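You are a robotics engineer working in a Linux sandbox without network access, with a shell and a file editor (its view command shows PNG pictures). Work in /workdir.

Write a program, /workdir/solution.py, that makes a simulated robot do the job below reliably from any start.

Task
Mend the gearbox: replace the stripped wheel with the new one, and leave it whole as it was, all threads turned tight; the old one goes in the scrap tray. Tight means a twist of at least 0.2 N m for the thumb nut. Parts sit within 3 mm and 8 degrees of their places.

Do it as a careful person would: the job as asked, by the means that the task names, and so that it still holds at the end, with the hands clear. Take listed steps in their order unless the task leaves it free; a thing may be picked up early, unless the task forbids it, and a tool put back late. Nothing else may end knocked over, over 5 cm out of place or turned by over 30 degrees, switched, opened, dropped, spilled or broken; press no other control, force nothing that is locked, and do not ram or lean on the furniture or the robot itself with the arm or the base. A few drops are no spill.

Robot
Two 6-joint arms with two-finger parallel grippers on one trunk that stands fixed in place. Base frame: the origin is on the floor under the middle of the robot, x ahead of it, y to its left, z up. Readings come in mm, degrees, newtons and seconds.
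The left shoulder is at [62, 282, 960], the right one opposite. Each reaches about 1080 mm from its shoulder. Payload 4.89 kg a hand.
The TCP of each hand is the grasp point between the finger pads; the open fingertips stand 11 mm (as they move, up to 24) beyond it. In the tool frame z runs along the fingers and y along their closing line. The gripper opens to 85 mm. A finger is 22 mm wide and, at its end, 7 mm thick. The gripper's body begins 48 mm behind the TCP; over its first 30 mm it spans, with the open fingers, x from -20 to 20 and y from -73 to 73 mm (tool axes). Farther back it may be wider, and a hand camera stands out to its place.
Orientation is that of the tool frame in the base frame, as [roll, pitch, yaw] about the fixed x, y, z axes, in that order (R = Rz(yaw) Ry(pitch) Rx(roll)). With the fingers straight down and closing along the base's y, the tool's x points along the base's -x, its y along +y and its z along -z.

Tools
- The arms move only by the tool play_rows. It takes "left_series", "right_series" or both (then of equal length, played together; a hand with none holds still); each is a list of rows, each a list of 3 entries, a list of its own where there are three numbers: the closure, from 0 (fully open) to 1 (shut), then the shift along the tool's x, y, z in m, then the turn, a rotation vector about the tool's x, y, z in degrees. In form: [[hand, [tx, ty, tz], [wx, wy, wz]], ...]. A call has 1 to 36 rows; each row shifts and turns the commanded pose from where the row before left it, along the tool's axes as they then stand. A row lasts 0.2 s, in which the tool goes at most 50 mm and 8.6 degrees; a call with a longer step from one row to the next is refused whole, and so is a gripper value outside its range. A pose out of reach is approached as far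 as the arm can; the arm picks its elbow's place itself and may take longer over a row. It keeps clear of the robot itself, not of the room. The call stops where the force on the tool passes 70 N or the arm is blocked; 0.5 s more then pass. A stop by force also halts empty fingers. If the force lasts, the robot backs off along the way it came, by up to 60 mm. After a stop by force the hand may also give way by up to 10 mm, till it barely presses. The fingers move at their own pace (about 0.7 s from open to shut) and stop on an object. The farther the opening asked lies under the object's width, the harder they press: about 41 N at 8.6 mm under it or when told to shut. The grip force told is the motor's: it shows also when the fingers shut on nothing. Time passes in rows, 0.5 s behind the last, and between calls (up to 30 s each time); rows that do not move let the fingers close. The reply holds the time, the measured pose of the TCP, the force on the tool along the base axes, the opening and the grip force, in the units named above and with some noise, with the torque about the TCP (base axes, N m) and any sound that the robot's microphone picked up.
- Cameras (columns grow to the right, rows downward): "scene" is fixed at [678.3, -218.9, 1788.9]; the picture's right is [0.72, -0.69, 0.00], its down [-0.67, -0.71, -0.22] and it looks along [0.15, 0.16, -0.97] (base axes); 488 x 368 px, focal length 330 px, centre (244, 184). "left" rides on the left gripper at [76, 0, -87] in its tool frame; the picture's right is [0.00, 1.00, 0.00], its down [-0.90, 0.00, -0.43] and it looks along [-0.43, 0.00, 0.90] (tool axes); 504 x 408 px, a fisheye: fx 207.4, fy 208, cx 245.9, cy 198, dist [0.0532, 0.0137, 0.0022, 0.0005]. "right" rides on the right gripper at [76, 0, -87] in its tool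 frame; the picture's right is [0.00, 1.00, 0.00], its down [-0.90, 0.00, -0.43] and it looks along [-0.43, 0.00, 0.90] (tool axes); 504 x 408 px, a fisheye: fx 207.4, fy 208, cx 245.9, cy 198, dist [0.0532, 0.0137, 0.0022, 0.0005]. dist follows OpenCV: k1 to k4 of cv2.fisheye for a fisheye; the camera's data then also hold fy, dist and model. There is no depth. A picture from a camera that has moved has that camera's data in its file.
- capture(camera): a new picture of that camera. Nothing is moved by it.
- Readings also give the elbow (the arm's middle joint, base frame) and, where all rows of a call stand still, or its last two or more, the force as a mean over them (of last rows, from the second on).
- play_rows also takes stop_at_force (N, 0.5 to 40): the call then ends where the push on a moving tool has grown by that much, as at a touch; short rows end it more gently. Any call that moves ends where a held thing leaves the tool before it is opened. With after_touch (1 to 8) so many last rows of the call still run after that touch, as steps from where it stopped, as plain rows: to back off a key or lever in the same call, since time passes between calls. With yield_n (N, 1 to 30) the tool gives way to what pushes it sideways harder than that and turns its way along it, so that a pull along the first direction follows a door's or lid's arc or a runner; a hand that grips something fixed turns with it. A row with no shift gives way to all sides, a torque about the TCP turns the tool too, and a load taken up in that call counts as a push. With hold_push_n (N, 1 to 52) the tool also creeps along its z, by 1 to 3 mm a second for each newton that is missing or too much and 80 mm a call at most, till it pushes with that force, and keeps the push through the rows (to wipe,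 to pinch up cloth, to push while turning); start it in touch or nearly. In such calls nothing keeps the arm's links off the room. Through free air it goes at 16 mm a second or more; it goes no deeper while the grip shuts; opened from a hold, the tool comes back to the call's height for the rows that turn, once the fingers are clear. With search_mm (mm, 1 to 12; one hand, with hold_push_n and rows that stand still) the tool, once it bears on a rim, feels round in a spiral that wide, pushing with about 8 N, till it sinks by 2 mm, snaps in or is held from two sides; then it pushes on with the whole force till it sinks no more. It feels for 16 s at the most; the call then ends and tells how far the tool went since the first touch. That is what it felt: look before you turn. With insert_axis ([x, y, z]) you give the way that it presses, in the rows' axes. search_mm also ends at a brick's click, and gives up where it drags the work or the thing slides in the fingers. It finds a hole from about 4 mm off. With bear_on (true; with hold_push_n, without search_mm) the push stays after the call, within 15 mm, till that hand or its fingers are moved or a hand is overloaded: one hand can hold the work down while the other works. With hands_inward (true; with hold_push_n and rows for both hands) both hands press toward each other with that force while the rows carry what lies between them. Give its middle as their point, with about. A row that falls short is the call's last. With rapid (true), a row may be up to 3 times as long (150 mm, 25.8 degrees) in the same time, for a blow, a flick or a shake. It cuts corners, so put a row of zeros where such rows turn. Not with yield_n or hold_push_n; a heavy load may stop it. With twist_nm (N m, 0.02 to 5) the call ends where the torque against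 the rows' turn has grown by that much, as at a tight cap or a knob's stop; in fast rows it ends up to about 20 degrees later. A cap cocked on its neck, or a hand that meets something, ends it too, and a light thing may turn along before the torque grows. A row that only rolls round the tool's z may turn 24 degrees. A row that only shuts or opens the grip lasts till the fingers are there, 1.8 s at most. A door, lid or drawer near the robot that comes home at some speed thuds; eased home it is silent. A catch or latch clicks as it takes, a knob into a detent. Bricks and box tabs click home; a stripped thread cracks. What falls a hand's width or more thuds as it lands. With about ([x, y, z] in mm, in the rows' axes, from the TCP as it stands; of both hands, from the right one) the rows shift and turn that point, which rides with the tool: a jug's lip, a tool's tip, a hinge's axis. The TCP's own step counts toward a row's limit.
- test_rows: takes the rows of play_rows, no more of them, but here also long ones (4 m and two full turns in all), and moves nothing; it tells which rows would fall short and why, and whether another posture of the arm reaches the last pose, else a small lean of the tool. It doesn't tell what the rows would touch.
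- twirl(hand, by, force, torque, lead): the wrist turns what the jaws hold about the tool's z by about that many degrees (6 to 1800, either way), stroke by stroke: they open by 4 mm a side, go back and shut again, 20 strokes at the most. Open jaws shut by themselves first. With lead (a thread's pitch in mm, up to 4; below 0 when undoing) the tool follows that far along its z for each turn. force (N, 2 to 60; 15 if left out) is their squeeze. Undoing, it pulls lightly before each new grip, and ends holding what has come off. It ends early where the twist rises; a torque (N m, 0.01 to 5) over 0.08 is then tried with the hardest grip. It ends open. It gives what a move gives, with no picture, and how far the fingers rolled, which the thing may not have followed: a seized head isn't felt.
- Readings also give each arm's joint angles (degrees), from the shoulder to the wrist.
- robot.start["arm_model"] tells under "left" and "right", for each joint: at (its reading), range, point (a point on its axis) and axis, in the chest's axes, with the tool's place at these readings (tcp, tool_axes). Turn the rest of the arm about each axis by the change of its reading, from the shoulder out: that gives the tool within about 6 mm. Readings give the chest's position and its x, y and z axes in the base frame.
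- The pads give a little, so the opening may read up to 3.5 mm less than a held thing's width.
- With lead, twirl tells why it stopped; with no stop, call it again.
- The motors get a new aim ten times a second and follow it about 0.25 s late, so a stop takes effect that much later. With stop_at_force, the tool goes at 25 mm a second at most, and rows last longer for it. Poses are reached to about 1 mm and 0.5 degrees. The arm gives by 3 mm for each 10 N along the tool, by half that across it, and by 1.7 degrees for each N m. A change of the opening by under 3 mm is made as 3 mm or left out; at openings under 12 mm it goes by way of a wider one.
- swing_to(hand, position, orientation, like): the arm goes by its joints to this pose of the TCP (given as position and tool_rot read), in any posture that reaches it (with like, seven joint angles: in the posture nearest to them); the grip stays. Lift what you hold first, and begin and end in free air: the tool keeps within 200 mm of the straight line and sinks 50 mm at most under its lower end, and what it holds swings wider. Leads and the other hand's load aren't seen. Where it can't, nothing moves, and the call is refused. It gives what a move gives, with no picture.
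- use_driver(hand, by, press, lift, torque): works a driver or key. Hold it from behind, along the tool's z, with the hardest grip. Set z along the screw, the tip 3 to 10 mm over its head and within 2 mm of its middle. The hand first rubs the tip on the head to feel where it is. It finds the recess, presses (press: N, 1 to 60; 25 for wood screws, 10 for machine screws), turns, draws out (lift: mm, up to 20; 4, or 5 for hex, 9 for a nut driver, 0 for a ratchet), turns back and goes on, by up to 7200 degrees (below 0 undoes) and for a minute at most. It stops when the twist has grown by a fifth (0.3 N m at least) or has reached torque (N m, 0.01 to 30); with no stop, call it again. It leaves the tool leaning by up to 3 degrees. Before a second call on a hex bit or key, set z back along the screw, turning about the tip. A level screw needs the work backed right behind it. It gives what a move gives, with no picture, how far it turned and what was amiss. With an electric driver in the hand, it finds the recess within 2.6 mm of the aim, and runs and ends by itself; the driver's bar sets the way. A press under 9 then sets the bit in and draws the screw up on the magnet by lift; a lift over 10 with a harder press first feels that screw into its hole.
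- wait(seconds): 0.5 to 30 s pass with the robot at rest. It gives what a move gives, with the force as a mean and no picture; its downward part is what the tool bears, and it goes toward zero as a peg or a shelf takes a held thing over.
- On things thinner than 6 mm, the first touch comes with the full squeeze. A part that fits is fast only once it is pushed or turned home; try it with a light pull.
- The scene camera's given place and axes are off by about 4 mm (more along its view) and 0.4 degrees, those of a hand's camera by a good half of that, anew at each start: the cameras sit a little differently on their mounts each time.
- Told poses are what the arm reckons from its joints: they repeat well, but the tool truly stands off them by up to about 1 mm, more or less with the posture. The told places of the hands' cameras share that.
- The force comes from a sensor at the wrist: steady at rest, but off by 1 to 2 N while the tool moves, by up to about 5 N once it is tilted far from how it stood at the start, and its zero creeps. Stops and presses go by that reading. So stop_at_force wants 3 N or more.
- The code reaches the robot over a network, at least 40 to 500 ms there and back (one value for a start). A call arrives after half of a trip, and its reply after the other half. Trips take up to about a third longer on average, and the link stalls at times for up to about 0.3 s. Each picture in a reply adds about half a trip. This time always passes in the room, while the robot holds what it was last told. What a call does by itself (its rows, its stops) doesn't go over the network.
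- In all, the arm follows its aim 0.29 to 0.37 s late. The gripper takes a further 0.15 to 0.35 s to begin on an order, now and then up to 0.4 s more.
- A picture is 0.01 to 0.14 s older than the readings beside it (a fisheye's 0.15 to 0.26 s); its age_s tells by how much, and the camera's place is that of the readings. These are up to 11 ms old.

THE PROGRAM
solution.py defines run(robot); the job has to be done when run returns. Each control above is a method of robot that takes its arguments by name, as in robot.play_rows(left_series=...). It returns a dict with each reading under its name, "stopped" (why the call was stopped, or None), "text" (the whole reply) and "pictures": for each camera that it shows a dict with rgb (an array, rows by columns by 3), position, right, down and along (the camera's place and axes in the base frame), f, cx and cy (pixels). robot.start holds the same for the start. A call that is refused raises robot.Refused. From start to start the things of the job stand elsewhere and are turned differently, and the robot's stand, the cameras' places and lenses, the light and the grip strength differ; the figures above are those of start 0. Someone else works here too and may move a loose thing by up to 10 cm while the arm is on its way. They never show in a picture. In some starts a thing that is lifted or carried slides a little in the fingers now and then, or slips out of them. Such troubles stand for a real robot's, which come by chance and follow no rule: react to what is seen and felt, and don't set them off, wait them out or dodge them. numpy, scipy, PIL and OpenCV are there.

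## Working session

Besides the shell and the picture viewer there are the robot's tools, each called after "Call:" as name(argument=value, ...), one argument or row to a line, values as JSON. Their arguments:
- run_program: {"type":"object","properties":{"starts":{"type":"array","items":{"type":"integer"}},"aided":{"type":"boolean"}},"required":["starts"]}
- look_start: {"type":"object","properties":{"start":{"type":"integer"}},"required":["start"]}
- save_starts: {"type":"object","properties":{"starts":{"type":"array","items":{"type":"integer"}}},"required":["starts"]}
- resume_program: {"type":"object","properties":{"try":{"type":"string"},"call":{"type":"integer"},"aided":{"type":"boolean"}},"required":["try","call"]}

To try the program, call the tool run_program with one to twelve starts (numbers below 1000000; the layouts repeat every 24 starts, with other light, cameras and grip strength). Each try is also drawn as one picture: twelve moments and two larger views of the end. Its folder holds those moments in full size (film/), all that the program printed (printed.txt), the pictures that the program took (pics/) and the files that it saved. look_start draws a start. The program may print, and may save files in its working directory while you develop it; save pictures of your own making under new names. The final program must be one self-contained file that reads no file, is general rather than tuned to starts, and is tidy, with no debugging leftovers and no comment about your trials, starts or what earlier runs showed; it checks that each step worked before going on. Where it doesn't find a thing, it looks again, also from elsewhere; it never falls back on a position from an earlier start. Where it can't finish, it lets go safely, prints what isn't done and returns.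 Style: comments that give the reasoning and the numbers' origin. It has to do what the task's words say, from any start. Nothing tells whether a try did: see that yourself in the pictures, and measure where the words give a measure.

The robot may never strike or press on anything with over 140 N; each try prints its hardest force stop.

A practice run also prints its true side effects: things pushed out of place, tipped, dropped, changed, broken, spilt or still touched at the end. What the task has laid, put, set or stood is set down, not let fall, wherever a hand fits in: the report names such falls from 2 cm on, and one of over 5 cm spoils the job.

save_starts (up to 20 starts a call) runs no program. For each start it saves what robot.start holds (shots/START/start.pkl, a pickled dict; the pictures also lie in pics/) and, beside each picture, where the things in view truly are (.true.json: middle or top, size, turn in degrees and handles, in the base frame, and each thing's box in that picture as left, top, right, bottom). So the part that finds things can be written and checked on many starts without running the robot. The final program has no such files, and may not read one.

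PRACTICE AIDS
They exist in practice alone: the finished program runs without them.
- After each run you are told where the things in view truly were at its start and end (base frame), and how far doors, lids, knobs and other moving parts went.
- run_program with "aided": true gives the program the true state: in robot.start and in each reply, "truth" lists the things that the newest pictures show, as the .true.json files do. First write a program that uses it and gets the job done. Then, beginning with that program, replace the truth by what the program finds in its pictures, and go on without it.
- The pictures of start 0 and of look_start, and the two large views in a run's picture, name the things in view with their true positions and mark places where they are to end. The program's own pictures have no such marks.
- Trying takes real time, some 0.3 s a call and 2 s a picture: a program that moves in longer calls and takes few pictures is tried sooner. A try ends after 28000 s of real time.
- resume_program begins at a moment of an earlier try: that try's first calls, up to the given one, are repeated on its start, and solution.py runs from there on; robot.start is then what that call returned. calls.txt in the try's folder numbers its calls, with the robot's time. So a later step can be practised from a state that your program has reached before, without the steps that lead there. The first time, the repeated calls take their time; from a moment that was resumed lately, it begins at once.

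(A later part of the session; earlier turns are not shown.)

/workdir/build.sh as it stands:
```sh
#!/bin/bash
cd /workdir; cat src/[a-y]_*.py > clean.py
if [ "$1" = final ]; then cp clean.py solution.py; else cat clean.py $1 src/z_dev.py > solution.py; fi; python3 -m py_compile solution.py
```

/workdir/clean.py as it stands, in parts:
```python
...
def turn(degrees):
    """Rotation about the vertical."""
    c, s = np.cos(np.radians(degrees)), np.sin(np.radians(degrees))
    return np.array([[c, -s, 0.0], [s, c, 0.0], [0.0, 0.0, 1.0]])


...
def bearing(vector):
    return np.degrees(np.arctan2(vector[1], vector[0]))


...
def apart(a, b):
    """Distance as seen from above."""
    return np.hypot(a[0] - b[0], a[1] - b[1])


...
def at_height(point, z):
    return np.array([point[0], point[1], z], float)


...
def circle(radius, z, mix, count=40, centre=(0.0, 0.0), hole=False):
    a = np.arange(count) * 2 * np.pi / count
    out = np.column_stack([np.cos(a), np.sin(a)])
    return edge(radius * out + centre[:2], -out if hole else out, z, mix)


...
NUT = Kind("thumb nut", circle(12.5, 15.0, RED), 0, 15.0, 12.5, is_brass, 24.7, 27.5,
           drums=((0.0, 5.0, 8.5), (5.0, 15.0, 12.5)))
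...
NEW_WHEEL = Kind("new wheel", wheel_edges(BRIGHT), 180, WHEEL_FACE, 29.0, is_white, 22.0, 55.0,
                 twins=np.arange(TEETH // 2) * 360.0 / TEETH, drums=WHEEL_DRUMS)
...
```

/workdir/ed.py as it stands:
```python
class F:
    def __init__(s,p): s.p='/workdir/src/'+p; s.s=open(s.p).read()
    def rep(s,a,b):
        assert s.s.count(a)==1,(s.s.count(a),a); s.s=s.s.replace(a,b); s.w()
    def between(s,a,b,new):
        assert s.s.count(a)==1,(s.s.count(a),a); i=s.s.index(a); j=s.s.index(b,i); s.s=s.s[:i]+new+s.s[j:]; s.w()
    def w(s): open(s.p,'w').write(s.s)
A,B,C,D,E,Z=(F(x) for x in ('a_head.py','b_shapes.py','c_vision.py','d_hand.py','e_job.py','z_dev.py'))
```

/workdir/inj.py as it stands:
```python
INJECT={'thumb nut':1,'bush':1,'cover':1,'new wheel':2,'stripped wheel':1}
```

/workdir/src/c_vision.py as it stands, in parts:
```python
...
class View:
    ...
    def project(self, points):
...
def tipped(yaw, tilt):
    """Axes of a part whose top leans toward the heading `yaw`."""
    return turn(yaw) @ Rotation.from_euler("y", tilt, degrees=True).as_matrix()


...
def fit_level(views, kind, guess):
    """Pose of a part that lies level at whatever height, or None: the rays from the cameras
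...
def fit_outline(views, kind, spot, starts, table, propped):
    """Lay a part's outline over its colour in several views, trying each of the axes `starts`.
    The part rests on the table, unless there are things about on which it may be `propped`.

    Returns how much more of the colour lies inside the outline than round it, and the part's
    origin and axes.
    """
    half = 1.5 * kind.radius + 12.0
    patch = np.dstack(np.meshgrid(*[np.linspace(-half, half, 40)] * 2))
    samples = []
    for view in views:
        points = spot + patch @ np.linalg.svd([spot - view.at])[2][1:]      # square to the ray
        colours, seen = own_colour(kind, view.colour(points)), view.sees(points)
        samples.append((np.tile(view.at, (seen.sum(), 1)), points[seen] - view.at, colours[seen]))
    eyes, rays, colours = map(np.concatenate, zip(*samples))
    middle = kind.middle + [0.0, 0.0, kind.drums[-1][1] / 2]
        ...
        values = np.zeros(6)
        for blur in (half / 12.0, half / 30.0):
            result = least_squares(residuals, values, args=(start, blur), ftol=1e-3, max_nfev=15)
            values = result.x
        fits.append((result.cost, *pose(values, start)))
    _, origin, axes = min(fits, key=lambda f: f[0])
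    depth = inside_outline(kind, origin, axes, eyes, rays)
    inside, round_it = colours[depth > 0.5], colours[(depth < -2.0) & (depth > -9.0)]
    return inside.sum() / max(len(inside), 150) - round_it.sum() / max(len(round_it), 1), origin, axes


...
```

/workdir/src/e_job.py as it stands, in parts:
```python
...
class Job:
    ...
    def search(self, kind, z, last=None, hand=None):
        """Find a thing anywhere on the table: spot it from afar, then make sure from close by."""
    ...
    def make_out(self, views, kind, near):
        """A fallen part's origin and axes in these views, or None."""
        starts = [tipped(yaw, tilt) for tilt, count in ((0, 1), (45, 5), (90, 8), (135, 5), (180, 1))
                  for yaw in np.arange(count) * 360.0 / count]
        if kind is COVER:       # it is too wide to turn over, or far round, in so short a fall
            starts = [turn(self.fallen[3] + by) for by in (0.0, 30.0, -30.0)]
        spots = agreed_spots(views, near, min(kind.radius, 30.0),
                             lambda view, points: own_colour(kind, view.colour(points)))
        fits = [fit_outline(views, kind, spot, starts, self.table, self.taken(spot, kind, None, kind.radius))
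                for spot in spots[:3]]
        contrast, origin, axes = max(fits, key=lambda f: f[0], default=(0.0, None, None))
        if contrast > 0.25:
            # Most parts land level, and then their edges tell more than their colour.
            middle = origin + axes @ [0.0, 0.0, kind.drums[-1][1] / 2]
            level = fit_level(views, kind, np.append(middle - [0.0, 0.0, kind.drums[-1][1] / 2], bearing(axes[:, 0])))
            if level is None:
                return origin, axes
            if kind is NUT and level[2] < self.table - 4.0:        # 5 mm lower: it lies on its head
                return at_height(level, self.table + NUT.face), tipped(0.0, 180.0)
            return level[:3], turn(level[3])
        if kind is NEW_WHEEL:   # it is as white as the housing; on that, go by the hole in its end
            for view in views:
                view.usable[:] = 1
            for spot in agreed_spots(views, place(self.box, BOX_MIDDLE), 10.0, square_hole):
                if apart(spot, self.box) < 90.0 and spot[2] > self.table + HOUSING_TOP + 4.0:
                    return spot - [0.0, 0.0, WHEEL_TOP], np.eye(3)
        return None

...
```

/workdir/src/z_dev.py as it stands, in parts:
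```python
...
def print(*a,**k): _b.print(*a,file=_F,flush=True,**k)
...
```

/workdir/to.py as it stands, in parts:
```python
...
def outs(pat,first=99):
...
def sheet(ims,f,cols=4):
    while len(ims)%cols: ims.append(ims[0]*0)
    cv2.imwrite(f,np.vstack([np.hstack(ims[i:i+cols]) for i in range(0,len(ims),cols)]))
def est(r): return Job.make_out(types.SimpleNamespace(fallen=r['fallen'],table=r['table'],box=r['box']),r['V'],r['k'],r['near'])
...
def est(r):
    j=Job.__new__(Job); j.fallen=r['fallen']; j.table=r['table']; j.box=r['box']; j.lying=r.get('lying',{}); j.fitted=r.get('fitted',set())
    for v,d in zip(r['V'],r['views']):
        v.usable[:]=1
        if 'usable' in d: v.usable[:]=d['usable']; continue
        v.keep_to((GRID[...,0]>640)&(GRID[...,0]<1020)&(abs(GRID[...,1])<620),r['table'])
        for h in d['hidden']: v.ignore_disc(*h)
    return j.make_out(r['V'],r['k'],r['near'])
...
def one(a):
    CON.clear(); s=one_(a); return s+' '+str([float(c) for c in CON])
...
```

View /workdir/v.png

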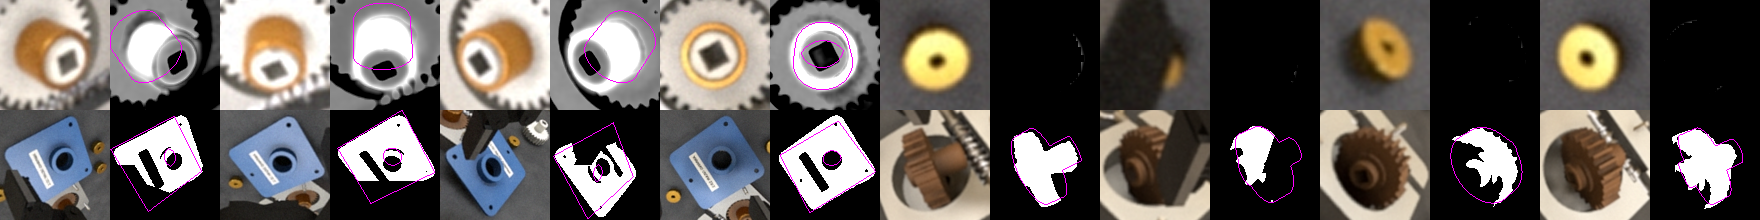

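```bash
cd /workdir && python3 - <<'X'
from ed import *
C.between('''    Returns how much more of the colour''','''    half = 1.5''','''    Returns a score, near 1 if the colour fills the outline and ends there, and the part's origin
    and axes.
    """
''')
C.rep("    return inside.sum() / max(len(inside), 150) - round_it.sum()","    return inside.sum() / max(len(inside), 150) - 0.6 * round_it.sum()")
E.between('''        contrast, origin, axes = max(''','''        if kind is NEW_WHEEL:   # it is as''','''        score, origin, axes = max(fits, key=lambda f: f[0], default=(0.0, None, None))
        if score > 0.44:        # a spot in a wide stretch of the colour would score 0.4
            # Most parts land level, and then their edges tell more than their outline; a nut's
            # outline is so nearly round that it may be any way up.
            half = np.array([0.0, 0.0, kind.drums[-1][1] / 2])
            level = fit_level(views, kind, np.append(origin + axes @ half - half, bearing(axes[:, 0])))
            if level is None or (kind is not NUT and axes[2, 2] < 0.8):
                return origin, axes
            if kind is NUT and level[2] < self.table - 4.0:     # 5 mm lower: it lies on its head
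                return at_height(level, self.table + NUT.face), tipped(0.0, 180.0)
            return level[:3], turn(level[3])
''')
X
./build.sh inj.py; python3 -c "
from to import *
R=outs('runs/027*'); near=lambda r:any(apart(x['centre'],r['near'])<130 and x['centre'][0]<1030 for x in r['truth']); R=[r for i,r in enumerate(R) if near(r) or i%5==0]
for i in (55,51,52,44,63,76,18): print(one((i,R[i])))"
echo "INJECT={'thumb nut':1,'bush':1,'cover':1,'new wheel':3,'stripped wheel':1}" > inj.py; ./build.sh inj.py
```

```text
55 bush z37 tilt 21/0 err [  0.8   1.1 -14.4] 3s <<< [0.47]
51 bush none 0 [0.37]
52 bush none 0 [0.39]
44 bush none 90 [0.29, 0.28, 0.27]
63 thumb nut z7 tilt 136/0 err [  82.5 -292.6   26. ] 5s <<< [0.56, 0.51, 0.49]
76 new wheel z23 tilt 74/0 err [ 257.1 -209.9    9.7] 6s <<< [0.66, 0.42]
18 stripped wheel z23 tilt 66/180 err [-3.9  6.1 10. ] 3s <<< [0.54]
```

Call:
run_program(
  starts=[13,17,2,4,6,12],
  aided=true,
)

```text
start 13: the program ran to its end; ended at 983 s after 510 calls; force stops 0; side effects: gear wheel on the floor; picture: runs/028_start13/film.png
truly, at the start (base frame, mm): gear housing middle [763.0, -2.0, 765.0], turned -117.0 degrees; worm shaft middle [773.0, -40.0, 758.0], turned -117.0 degrees; new wheel middle [831.0, 246.0, 763.0], turned -160.0 degrees; bronze bush middle [751.0, 4.0, 777.0], turned -117.0 degrees; gear cover middle [763.0, -2.0, 781.0], turned -117.0 degrees; thumb nut middle [739.0, 60.0, 784.0], turned -117.0 degrees; thumb nut middle [699.0, -19.0, 784.0], turned -117.0 degrees; thumb nut middle [807.0, -25.0, 784.0], turned -117.0 degrees; stripped wheel middle [751.0, 4.0, 766.0], turned -117.0 degrees; scrap tray top [897.0, -246.0, 744.0], turned -112.0 degrees; scrap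 tray middle [897.0, -246.0, 755.0], turned -112.0 degrees
truly, at the end (base frame, mm): gear housing middle [757.0, 15.0, 765.0], turned -123.0 degrees; worm shaft middle [764.0, -23.0, 758.0], turned -123.0 degrees; new wheel middle [354.0, -453.0, 23.0], turned -171.0 degrees; bronze bush middle [810.0, -142.0, 750.0], turned -139.0 degrees; gear cover middle [710.0, -211.0, 750.0], turned -117.0 degrees; thumb nut middle [850.0, -91.0, 747.0], turned 23.0 degrees; thumb nut middle [695.0, 104.0, 747.0], turned -115.0 degrees; thumb nut middle [670.0, -91.0, 747.0], turned 33.0 degrees; stripped wheel middle [897.0, -246.0, 767.0], turned -117.0 degrees; scrap tray top [897.0, -246.0, 744.0], turned -112.0 degrees

start 17: the program ran to its end; ended at 1511 s after 768 calls; force stops 0; side effects: none; picture: runs/028_start17/film.png
truly, at the start (base frame, mm): gear housing middle [875.0, 84.0, 765.0], turned -54.0 degrees; worm shaft middle [913.0, 76.0, 758.0], turned -54.0 degrees; new wheel middle [890.0, 285.0, 763.0], turned -63.0 degrees; bronze bush middle [864.0, 76.0, 777.0], turned -54.0 degrees; gear cover middle [875.0, 84.0, 781.0], turned -54.0 degrees; thumb nut middle [809.0, 91.0, 784.0], turned -54.0 degrees; thumb nut middle [860.0, 20.0, 784.0], turned -54.0 degrees; thumb nut middle [915.0, 113.0, 784.0], turned -54.0 degrees; stripped wheel middle [864.0, 76.0, 766.0], turned -54.0 degrees; scrap tray top [726.0, -138.0, 744.0], turned -83.0 degrees; scrap tray middle [726.0, -138.0, 755.0], turned -83.0 degrees
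truly, at the end (base frame, mm): gear housing middle [874.0, 85.0, 765.0], turned -54.0 degrees; worm shaft middle [913.0, 77.0, 758.0], turned -54.0 degrees; new wheel middle [863.0, 77.0, 766.0], turned -53.0 degrees; bronze bush middle [863.0, 77.0, 777.0], turned -59.0 degrees; gear cover middle [874.0, 86.0, 781.0], turned -54.0 degrees; thumb nut middle [808.0, 92.0, 784.0], turned -34.0 degrees; thumb nut middle [860.0, 21.0, 784.0], turned 133.0 degrees; thumb nut middle [914.0, 114.0, 784.0], turned 129.0 degrees; stripped wheel middle [727.0, -138.0, 767.0], turned 145.0 degrees; scrap tray top [726.0, -138.0, 744.0], turned -83.0 degrees

start 2: the program ran to its end; ended at 1333 s after 565 calls; force stops 0; side effects: none; picture: runs/028_start2/film.png
truly, at the start (base frame, mm): gear housing middle [771.0, 29.0, 765.0], turned -133.0 degrees; worm shaft middle [770.0, -11.0, 758.0], turned -133.0 degrees; new wheel middle [826.0, 238.0, 763.0], turned -167.0 degrees; bronze bush middle [761.0, 38.0, 777.0], turned -133.0 degrees; gear cover middle [771.0, 29.0, 781.0], turned -133.0 degrees; thumb nut middle [765.0, 95.0, 784.0], turned -133.0 degrees; thumb nut middle [704.0, 31.0, 784.0], turned -133.0 degrees; thumb nut middle [806.0, -5.0, 784.0], turned -133.0 degrees; stripped wheel middle [761.0, 38.0, 766.0], turned -133.0 degrees; scrap tray top [870.0, -195.0, 744.0], turned -96.0 degrees; scrap tray middle [870.0, -195.0, 755.0], turned -96.0 degrees
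truly, at the end (base frame, mm): gear housing middle [771.0, 28.0, 765.0], turned -133.0 degrees; worm shaft middle [770.0, -12.0, 758.0], turned -133.0 degrees; new wheel middle [761.0, 36.0, 766.0], turned -133.0 degrees; bronze bush middle [803.0, 218.0, 750.0], turned 147.0 degrees; gear cover middle [715.0, 300.0, 750.0], turned -133.0 degrees; thumb nut middle [860.0, 115.0, 747.0], turned -140.0 degrees; thumb nut middle [726.0, 145.0, 747.0], turned 27.0 degrees; thumb nut middle [670.0, 110.0, 747.0], turned 23.0 degrees; stripped wheel middle [872.0, -195.0, 767.0], turned -128.0 degrees; scrap tray top [870.0, -195.0, 744.0], turned -96.0 degrees

start 4: the program ran to its end; ended at 1600 s after 707 calls; force stops 0; side effects: none; picture: runs/028_start4/film.png
truly, at the start (base frame, mm): gear housing middle [746.0, 26.0, 765.0], turned -138.0 degrees; worm shaft middle [742.0, -14.0, 758.0], turned -138.0 degrees; new wheel middle [932.0, 128.0, 763.0], turned 50.0 degrees; bronze bush middle [737.0, 36.0, 777.0], turned -138.0 degrees; gear cover middle [746.0, 26.0, 781.0], turned -138.0 degrees; thumb nut middle [746.0, 92.0, 784.0], turned -138.0 degrees; thumb nut middle [680.0, 33.0, 784.0], turned -138.0 degrees; thumb nut middle [779.0, -11.0, 784.0], turned -138.0 degrees; stripped wheel middle [737.0, 36.0, 766.0], turned -138.0 degrees; scrap tray top [952.0, -248.0, 744.0], turned -124.0 degrees
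truly, at the end (base frame, mm): gear housing middle [746.0, 27.0, 765.0], turned -138.0 degrees; worm shaft middle [741.0, -12.0, 758.0], turned -138.0 degrees; new wheel middle [737.0, 37.0, 766.0], turned 42.0 degrees; bronze bush middle [737.0, 37.0, 777.0], turned -3.0 degrees; gear cover middle [745.0, 27.0, 781.0], turned -138.0 degrees; thumb nut middle [746.0, 93.0, 784.0], turned -11.0 degrees; thumb nut middle [680.0, 35.0, 784.0], turned -1.0 degrees; thumb nut middle [779.0, -10.0, 784.0], turned -22.0 degrees; stripped wheel middle [950.0, -249.0, 767.0], turned -139.0 degrees; scrap tray top [952.0, -248.0, 744.0], turned -124.0 degrees

start 6: the program ran to its end; ended at 1511 s after 647 calls; force stops 0; side effects: none; picture: runs/028_start6/film.png
truly, at the start (base frame, mm): gear housing middle [846.0, -46.0, 765.0], turned -24.0 degrees; worm shaft middle [884.0, -34.0, 758.0], turned -24.0 degrees; new wheel middle [924.0, 155.0, 763.0], turned 99.0 degrees; bronze bush middle [841.0, -58.0, 777.0], turned -24.0 degrees; gear cover middle [846.0, -46.0, 781.0], turned -24.0 degrees; thumb nut middle [786.0, -73.0, 784.0], turned -24.0 degrees; thumb nut middle [866.0, -109.0, 784.0], turned -24.0 degrees; thumb nut middle [866.0, -1.0, 784.0], turned -24.0 degrees; stripped wheel middle [841.0, -58.0, 766.0], turned -24.0 degrees; scrap tray top [719.0, -342.0, 744.0], turned -71.0 degrees; scrap tray middle [719.0, -342.0, 755.0], turned -71.0 degrees
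truly, at the end (base frame, mm): gear housing middle [835.0, -50.0, 765.0], turned -24.0 degrees; worm shaft middle [873.0, -37.0, 758.0], turned -24.0 degrees; new wheel middle [969.0, -135.0, 763.0], turned 17.0 degrees; bronze bush middle [710.0, -36.0, 750.0], turned -23.0 degrees; gear cover middle [741.0, 94.0, 750.0], turned -24.0 degrees; thumb nut middle [864.0, -171.0, 747.0], turned 119.0 degrees; thumb nut middle [791.0, -166.0, 747.0], turned -30.0 degrees; thumb nut middle [719.0, -96.0, 747.0], turned 125.0 degrees; stripped wheel middle [719.0, -342.0, 767.0], turned -45.0 degrees; scrap tray top [719.0, -342.0, 744.0], turned -71.0 degrees; scrap tray middle [719.0, -342.0, 755.0], turned -71.0 degrees

start 12: the program ran to its end; ended at 907 s after 490 calls; force stops 0; side effects: none; picture: runs/028_start12/film.png
truly, at the start (base frame, mm): gear housing middle [783.0, 190.0, 765.0], turned -31.0 degrees; worm shaft middle [822.0, 198.0, 758.0], turned -31.0 degrees; new wheel middle [960.0, 43.0, 763.0], turned -15.0 degrees; bronze bush middle [776.0, 178.0, 777.0], turned -31.0 degrees; gear cover middle [783.0, 190.0, 781.0], turned -31.0 degrees; thumb nut middle [720.0, 170.0, 784.0], turned -31.0 degrees; thumb nut middle [795.0, 125.0, 784.0], turned -31.0 degrees; thumb nut middle [808.0, 232.0, 784.0], turned -31.0 degrees; stripped wheel middle [776.0, 178.0, 766.0], turned -31.0 degrees; scrap tray top [894.0, -185.0, 744.0], turned -62.0 degrees
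truly, at the end (base frame, mm): gear housing middle [785.0, 185.0, 765.0], turned -30.0 degrees; worm shaft middle [823.0, 194.0, 758.0], turned -30.0 degrees; new wheel middle [778.0, 174.0, 770.0], turned -144.0 degrees; bronze bush middle [695.0, 100.0, 750.0], turned 76.0 degrees; gear cover middle [815.0, 20.0, 750.0], turned -30.0 degrees; thumb nut middle [680.0, 260.0, 747.0], turned -25.0 degrees; thumb nut middle [851.0, 295.0, 747.0], turned 134.0 degrees; thumb nut middle [736.0, 305.0, 747.0], turned 127.0 degrees; stripped wheel middle [899.0, -184.0, 767.0], turned -55.0 degrees; scrap tray top [894.0, -185.0, 744.0], turned -62.0 degrees
```

```bash
cd /workdir && cat > sl.sh <<'E'
#!/bin/bash
for r in $(ls -dv runs/$1*); do echo "== $r $(tail -2 $r/log.txt | grep -i 'mended\|Stopped\|Error' | cut -c1-90) $(grep -o 'twist of [0-9.]*' $r/log.txt | cut -d' ' -f3 | tr '\n' ' ')"; python3 -c "
import sys,re
L=[l.strip() for l in open('$r/log.txt')]; o=''; n=0
for l in L:
    if l.startswith('SLIP'): o+='\n'+' '.join(l.split()[1:2]+l.split()[3:5])[:13]+': '; n=0
    elif l.startswith('OUT'):
        n+=1
        if n>5: continue
        m=re.search(r'(none|tilt \d+).*?\(\[([^]]*)\], (\d+), (?:array\(\[([^]]*)\]|None)',l)
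        if not m: o+='[?] '; continue
        e='' if not m[4] else 'e%.0f'%sum(float(x)**2 for x in m[4].split(','))**.5
        o+='[%s/%s %s%s]'%(m[1].replace('tilt ',''),m[3],e,' @'+m[2].replace('.0','').replace(' ','') if n==1 else '')
    elif l.startswith('pinch_up') and n<=5: o+='+' if 'True' in l else '-'
    elif l.startswith('retrieve'): o+='FAIL' if 'raised' in l else 'ok'
    elif 'raised Missed' in l: o+='M'
if o: print(o.strip())"; done
E
chmod +x sl.sh; ./sl.sh 028
```

```text
== runs/028_start2 Stopped, as the fallen new wheel cannot be picked up. Not done: put in the new wheel; put  
166 thumb nut: [0/0 e1 @765,94,790]ok
543 bush l: [179/180 e2 @803,218,750][0/180 e1]ok
612 stripped : [0/0 e1 @761,37,766]+[0/0 e2]ok
770 new wheel: [2/0 e3 @830,38,795][176/0 e10]+[135/133 e1]+[0/0 e1][0/0 e1]ok
994 new wheel: [69/0 e260 @761,36,766][146/0 e268]-[118/0 e271]-[117/0 e271]-[117/0 e271]-FAIL
== runs/028_start4 The gearbox is mended. 0.29 0.30 0.30 
181 thumb nut: [0/0 e1 @705,149,747]ok
697 bush l: [154/0 e12 @736,37,777]+[0/0 e1]ok
838 cover l: [0/0 e1 @746,27,781]+[0/0 e2]ok
964 thumb nut: [90/90 e0 @704,131,752]+[0/0 e1]ok
== runs/028_start6 Stopped, as the fallen new wheel cannot be picked up. Not done: put in the new wheel; put  
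325 thumb nut: [0/0 e2 @856,-113,790]ok
710 new wheel: [21/20 e2 @828,-14,797]+[0/0 e2]ok
815 new wheel: [149/133 e21 @969,-135,763][130/133 e158][67/133 e141]-[72/133 e223][63/133 e231]-FAIL
== runs/028_start12 Stopped, as the fallen new wheel cannot be picked up. Not done: put in the new wheel; put  
144 thumb nut: [0/0 e1 @720,170,790]ok
473 bush l: [166/0 e1 @776,177,777]+[174/0 e1]ok
635 new wheel: [0/136 e31 @776,177,770]-[0/136 e35]-[0/136 e34]-[0/136 e33]-[0/136 e34]-FAIL
== runs/028_start13 Stopped, as the fallen new wheel cannot be picked up. Not done: put in the new wheel; put  
275 thumb nut: [0/0 e2 @699,-19,790]ok
500 bush r: [172/0 e2 @751,4,777]+[0/0 e2]ok
678 new wheel: [none/0  @354,-453,23][0/0 e961]-[0/0 e968]-[0/0 e964]-[147/0 e947]-FAIL
== runs/028_start17 The gearbox is mended. 0.29 0.30 0.38 
287 thumb nut: [129/0 e7 @822,20,747]-[0/0 e1]ok
533 stripped : [5/0 e6 @725,-137,767]+[0/0 e1]ok
698 bush l: [24/0 e1 @854,83,777]+[0/0 e1]okM
876 thumb nut: [58/53 e1 @823,105,789][66/53 e1]+[17/0 e2]ok
```

```bash
cd /workdir && python3 -c "
from to import *
ims=[]
for s,i in ((2,-12),(6,-9)):
    g=cv2.imread(f'runs/028_start{s}/ground.png'); ims.append(cv2.resize(g,(504,408)))
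    R=[r for r in outs(f'runs/028_start{s}') if r['k'] is NEW_WHEEL]; r=R[{2:5,6:3}[s]]; print(r['near'],r['truth'][0]['centre']); p=est(r); print(p[0])
    for v in r['V'][::3]:
        im=v.lens['rgb'][:,:,::-1].copy(); im[v.usable==0,1]//=2; cv2.circle(im,tuple(int(x) for x in v.project(p[0])),8,(0,255,0),2); ims.append(im)
sheet(ims,'v.png',3)"; grep -h 'DROP new' runs/028_start{13,12,6,2}/log.txt
```

```text
[760.6  36.6 739.8] [761.0, 36.0, 766.0]
[952.8 181.1 765.4]
[ 976.2 -127.7  740.3] [969.0, -135.0, 763.0]
[1037.3 -260.   778.9]
DROP new wheel at [-284.64 -357.53  317.12]
DROP new wheel at [  3.29 -12.68 115.01]
DROP new wheel at [ -4.2   19.85 115.03]
DROP new wheel at [ 27.78 -34.89 115.01]
DROP new wheel at [ 21.48   9.91 114.97]
DROP new wheel at [-10.75   9.31  84.21]
```

View /workdir/v.png

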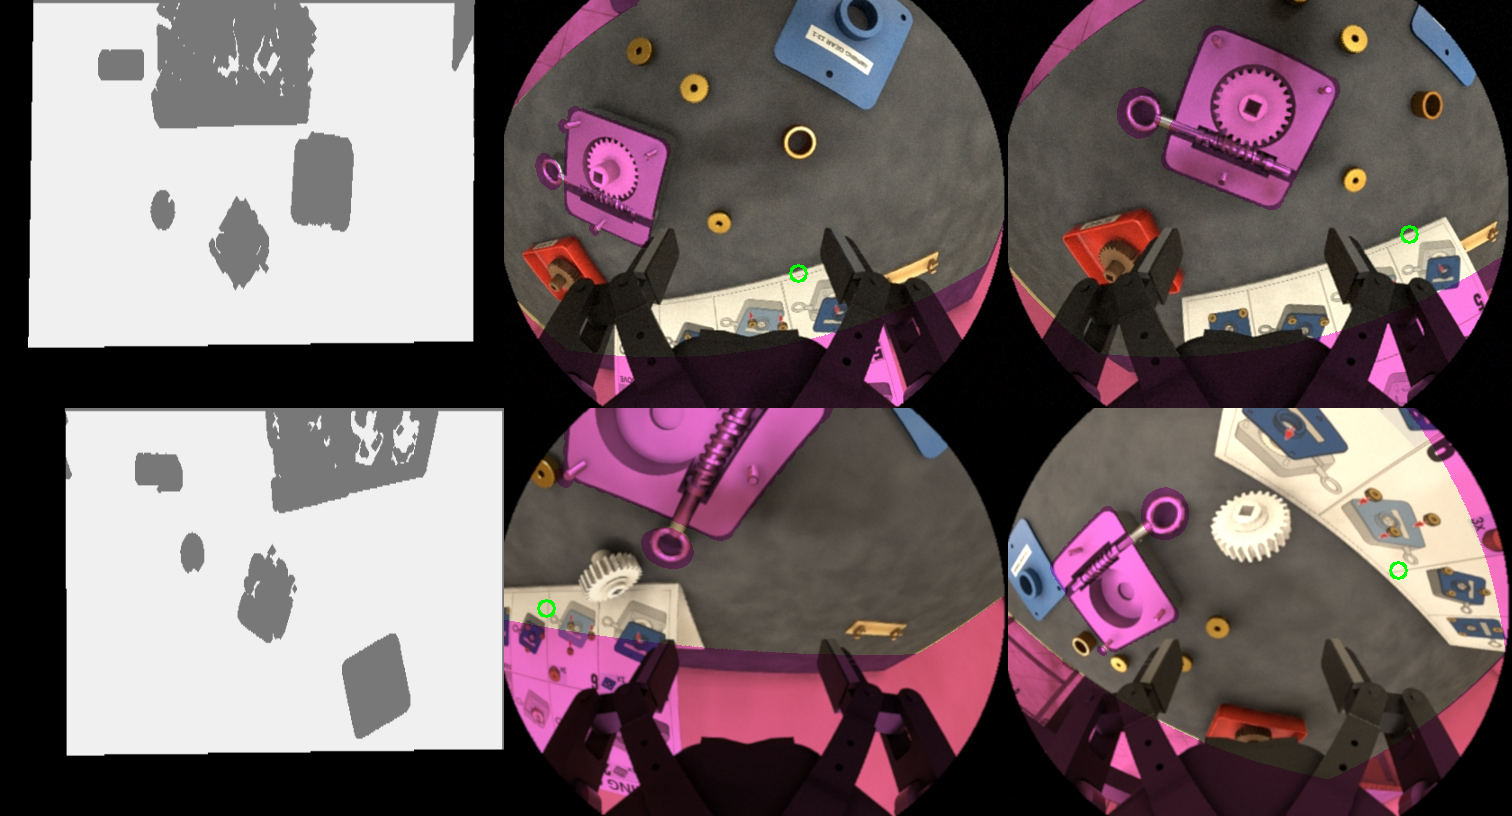

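```bash
cd /workdir && wc -l src/*.py && cat src/a_head.py src/b_shapes.py
```

```text
    63 src/a_head.py
   154 src/b_shapes.py
   403 src/c_vision.py
   255 src/d_hand.py
  1146 src/e_job.py
   114 src/z_dev.py
  2135 total
"""Replace the stripped wheel of the awning gearbox.

The leaflet on the table builds the box as: housing, worm, wheel, bronze bush, cover, three
thumb nuts. One hand (the worker) undoes that down to the wheel and builds it up again; the
other (the helper) steadies the loose housing while a nut is broken free or tightened, and
carries a wheel where the worker does not reach.

Units are mm, degrees, N and N m. A pose of a part is (x, y, z of its underside, yaw).
"""
import itertools

import cv2
import numpy as np
from scipy import ndimage
from scipy.optimize import least_squares
from scipy.spatial.transform import Rotation


class Unfinished(Exception):
    """A step cannot be done; the text says which."""


class Slipped(Exception):
    """The part that was being carried has left the fingers."""


class Missed(Exception):
    """The fingers did not find a part where it was seen."""


def turn(degrees):
    """Rotation about the vertical."""
    c, s = np.cos(np.radians(degrees)), np.sin(np.radians(degrees))
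    return np.array([[c, -s, 0.0], [s, c, 0.0], [0.0, 0.0, 1.0]])


def heading(degrees):
    """Level unit vector."""
    return turn(degrees)[:, 0]


def bearing(vector):
    return np.degrees(np.arctan2(vector[1], vector[0]))


def wrap(degrees, period=360.0):
    return (degrees + period / 2) % period - period / 2


def apart(a, b):
    """Distance as seen from above."""
    return np.hypot(a[0] - b[0], a[1] - b[1])


def place(pose, points):
    """Points given in a part's own frame, in the base frame."""
    return np.asarray(points, float) @ turn(pose[3]).T + pose[:3]


def at_height(point, z):
    return np.array([point[0], point[1], z], float)


# ---------------------------------------------------------------------------------------------
# The parts. Sizes are measured in close pictures and by the opening of the gripping fingers.
# The gearbox's frame has its origin on the wheel's axis, the worm on its +y side and the
# worm's eye on its +x side.
# ---------------------------------------------------------------------------------------------

TABLE = 740.0           # a common bench height; only the first looks rest on it, then it is felt
HOUSING_TOP = 32.0      # the cover lies here
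COVER_TOP = 37.0        # the nuts bear here
BOX_TOP = 52.0          # the nuts' tops, the highest thing on the table but the leaflet
STUD_TOP = 50.0
WHEEL_SEAT = 2.4        # the wheel's stub stands in a bore in the pocket's floor
WHEEL_FACE = 23.6       # top of the toothed disc over the stub's end; the bush lies on it
WHEEL_TOP = 47.0
TEETH = 26
TRAY_FLOOR, TRAY_TOP, TRAY_HALF = 4.0, 30.0, (75.0, 60.0)
STUDS = np.array([[-44.0, -36.0, 0.0], [44.0, -36.0, 0.0], [0.0, 63.0, 0.0]])
BOX_MIDDLE = np.array([0.0, 13.5, 0.0])
BOX_HALF = np.array([56.0, 61.5])
EYE = np.array([95.0, 40.0, 0.0])
PITCH = 1.0             # M6

# Mixes of red, green and blue, each being 1 on the bare table, that fall across an edge.
BRIGHT, RED, BLUE = (0.33, 0.33, 0.33), (1.0, 0.0, 0.0), (-0.3, 0.0, 1.0)
WARM, SCARLET = (1.5, 0.0, -1.5), (0.7, -0.7, 0.0)


def edge(points, normals, z, mix):
    """Rows of an edge model: point, level normal toward the darker side, colour mix."""
    n = len(points)
    return np.column_stack([points, np.full(n, z), normals, np.zeros(n), np.tile(mix, (n, 1))])


def circle(radius, z, mix, count=40, centre=(0.0, 0.0), hole=False):
    a = np.arange(count) * 2 * np.pi / count
    out = np.column_stack([np.cos(a), np.sin(a)])
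    return edge(radius * out + centre[:2], -out if hole else out, z, mix)


def rectangle(half, z, mix, centre=(0.0, 0.0), corner=1.5, step=4.0, hole=False):
    """The four straight sides, without the corners."""
    sides = []
    for axis, sign in itertools.product((0, 1), (-1.0, 1.0)):
        length = half[1 - axis] - corner
        along = np.linspace(-length, length, int(2 * length / step) + 2)
        points, normals = np.zeros((len(along), 2)), np.zeros((len(along), 2))
        points[:, axis], points[:, 1 - axis] = sign * half[axis], along
        normals[:, axis] = -sign if hole else sign
        sides.append(edge(points + centre[:2], normals, z, mix))
    return np.vstack(sides)


def cover_edges():
    outline = rectangle(BOX_HALF, 5.0, BLUE, BOX_MIDDLE, corner=14.0)
    # Seen at a slant, the nuts hide the outline beside them.
    to_stud = np.linalg.norm(outline[:, None, :2] - STUDS[:, :2], axis=2).min(axis=1)
    label = rectangle((35.0, 7.2), 5.0, RED, (0.0, 36.2))
    return np.vstack([outline[to_stud > 20.0], label])


def housing_edges():
    outline = rectangle(BOX_HALF, HOUSING_TOP, BRIGHT, BOX_MIDDLE, corner=14.0)
    pocket = circle(34.0, HOUSING_TOP, BRIGHT, 56, hole=True)
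    slot = rectangle((35.5, 10.0), HOUSING_TOP, BRIGHT, (0.0, 40.4), hole=True)
    # The worm's slot cuts the outline and the pocket; only its far side is a clean edge.
    return np.vstack([outline[abs(outline[:, 1] - 41.0) > 10.0], pocket[pocket[:, 1] < 24.0],
                      slot[slot[:, 4] < 0]])


def wheel_edges(mix):
    """Tips, roots and flanks of the teeth, one of them on the x axis, and the square hole."""
    tooth = edge([[32.0, 0.0], [29.9, 1.6], [29.9, -1.6], [27.6, 3.35]],
                 [[1.0, 0.0], [0.35, 0.94], [0.35, -0.94], [0.99, 0.12]], WHEEL_FACE, mix)
    turns = [turn(k * 360.0 / TEETH).T for k in range(TEETH)]
    teeth = [np.hstack([tooth[:, :3] @ t, tooth[:, 3:6] @ t, tooth[:, 6:]]) for t in turns]
    return np.vstack(teeth + [rectangle((5.2, 5.2), WHEEL_TOP, mix, step=0.7, hole=True)])


class Kind:
    """What is known of a kind of thing.

    edges: its edge model; symmetry: the turn after which it looks the same (0 if round);
    face: height of the face that shows most; radius, middle: the disc that this face fills;
    colour: which pixels can belong to it; width: between the pads when held;
    depth: from the TCP down to its underside when held; agreement: the share of its edges that
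    must be found; stand_off: how much higher than usual to look at it from; twins: turns after
    which it looks nearly the same; drums: its round stretches (from, to, radius) along its axis;
    bore: the radius of the hole through them.
    """

    def __init__(self, name, edges, symmetry, face, radius, colour, width=None, depth=None,
                 middle=(0.0, 0.0, 0.0), agreement=0.6, stand_off=0.0, twins=(0.0,), drums=(), bore=0.0):
        self.name, self.edges, self.symmetry, self.drums, self.bore = name, edges, symmetry, drums, bore
        self.face, self.radius, self.colour = face, radius, colour
        self.width, self.depth, self.middle = width, depth, np.array(middle)
        self.agreement, self.stand_off, self.twins = agreement, stand_off, twins
        # Bare table wanted round its middle: the opened fingers span 42 mm either way at the
        # height of the housing, and corners reach 1.3 times the radius.
        self.room = max(45.0, 1.3 * radius + 12.0)


def lightness(c):
    return c.mean(axis=-1)


def warmth(c):
    """Red against blue: -0.4 on the cover, 0 on the table, 0.3 and more on brass."""
    return (c[..., 0] - c[..., 2]) / (c[..., 0] + c[..., 2] + 0.1)


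def is_table(c):
    """The hand's shadow halves the table's brightness; its sheen adds up to a half."""
    return (abs(warmth(c)) < 0.1) & (lightness(c) > 0.42) & (lightness(c) < 1.5)


def is_blue(c):
    return (warmth(c) < -0.12) & (c[..., 2] > 0.9)


def is_red(c):
    return (c[..., 0] > 2.2 * c[..., 1]) & (c[..., 0] > 0.9)


def is_white(c):
    return (lightness(c) > 1.55) & (abs(warmth(c)) < 0.15)


def is_brown(c):
    return (warmth(c) > 0.17) & ~is_red(c) & (c[..., 0] > 0.6)


def is_brass(c):
    """Brass and bronze glare white where they mirror the lamp."""
    return is_brown(c) | is_white(c)


# The depths put the fingertips, 23 to 24.5 mm past the TCP, 2 to 3 mm over what lies under the
# gripped part: the cover under a nut or the boss, the housing's top beside the bush or the hub.
NUT = Kind("thumb nut", circle(12.5, 15.0, RED), 0, 15.0, 12.5, is_brass, 24.7, 27.5,
           drums=((0.0, 5.0, 8.5), (5.0, 15.0, 12.5)))
BUSH = Kind("bush", np.vstack([circle(14.5, 21.0, RED), circle(11.4, 21.0, RED, hole=True)]),
            0, 21.0, 15.0, is_brass, 29.0, 32.5, drums=((0.0, 21.0, 14.5),), bore=11.4)
COVER = Kind("cover", cover_edges(), 360, 5.0, 62.0, is_blue, 43.5, 30.5, BOX_MIDDLE,
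             drums=((5.0, 19.0, 22.0),), bore=14.5)
WHEEL_DRUMS = ((0.0, 9.0, 11.0), (9.0, WHEEL_FACE, 30.0), (WHEEL_FACE, WHEEL_TOP, 11.0))
NEW_WHEEL = Kind("new wheel", wheel_edges(BRIGHT), 180, WHEEL_FACE, 29.0, is_white, 22.0, 55.0,
                 twins=np.arange(TEETH // 2) * 360.0 / TEETH, drums=WHEEL_DRUMS)
OLD_WHEEL = Kind("stripped wheel", wheel_edges(WARM), 180, WHEEL_FACE, 29.0, is_brown, 22.0, 55.0,
                 agreement=0.35, drums=WHEEL_DRUMS)
HOUSING = Kind("housing", housing_edges(), 360, HOUSING_TOP, 62.0, is_white, middle=BOX_MIDDLE)
TRAY = Kind("scrap tray", rectangle(TRAY_HALF, TRAY_TOP, SCARLET, corner=14.0, step=6.0),
            180, 20.0, 70.0, is_red, agreement=0.35, stand_off=70.0)
```

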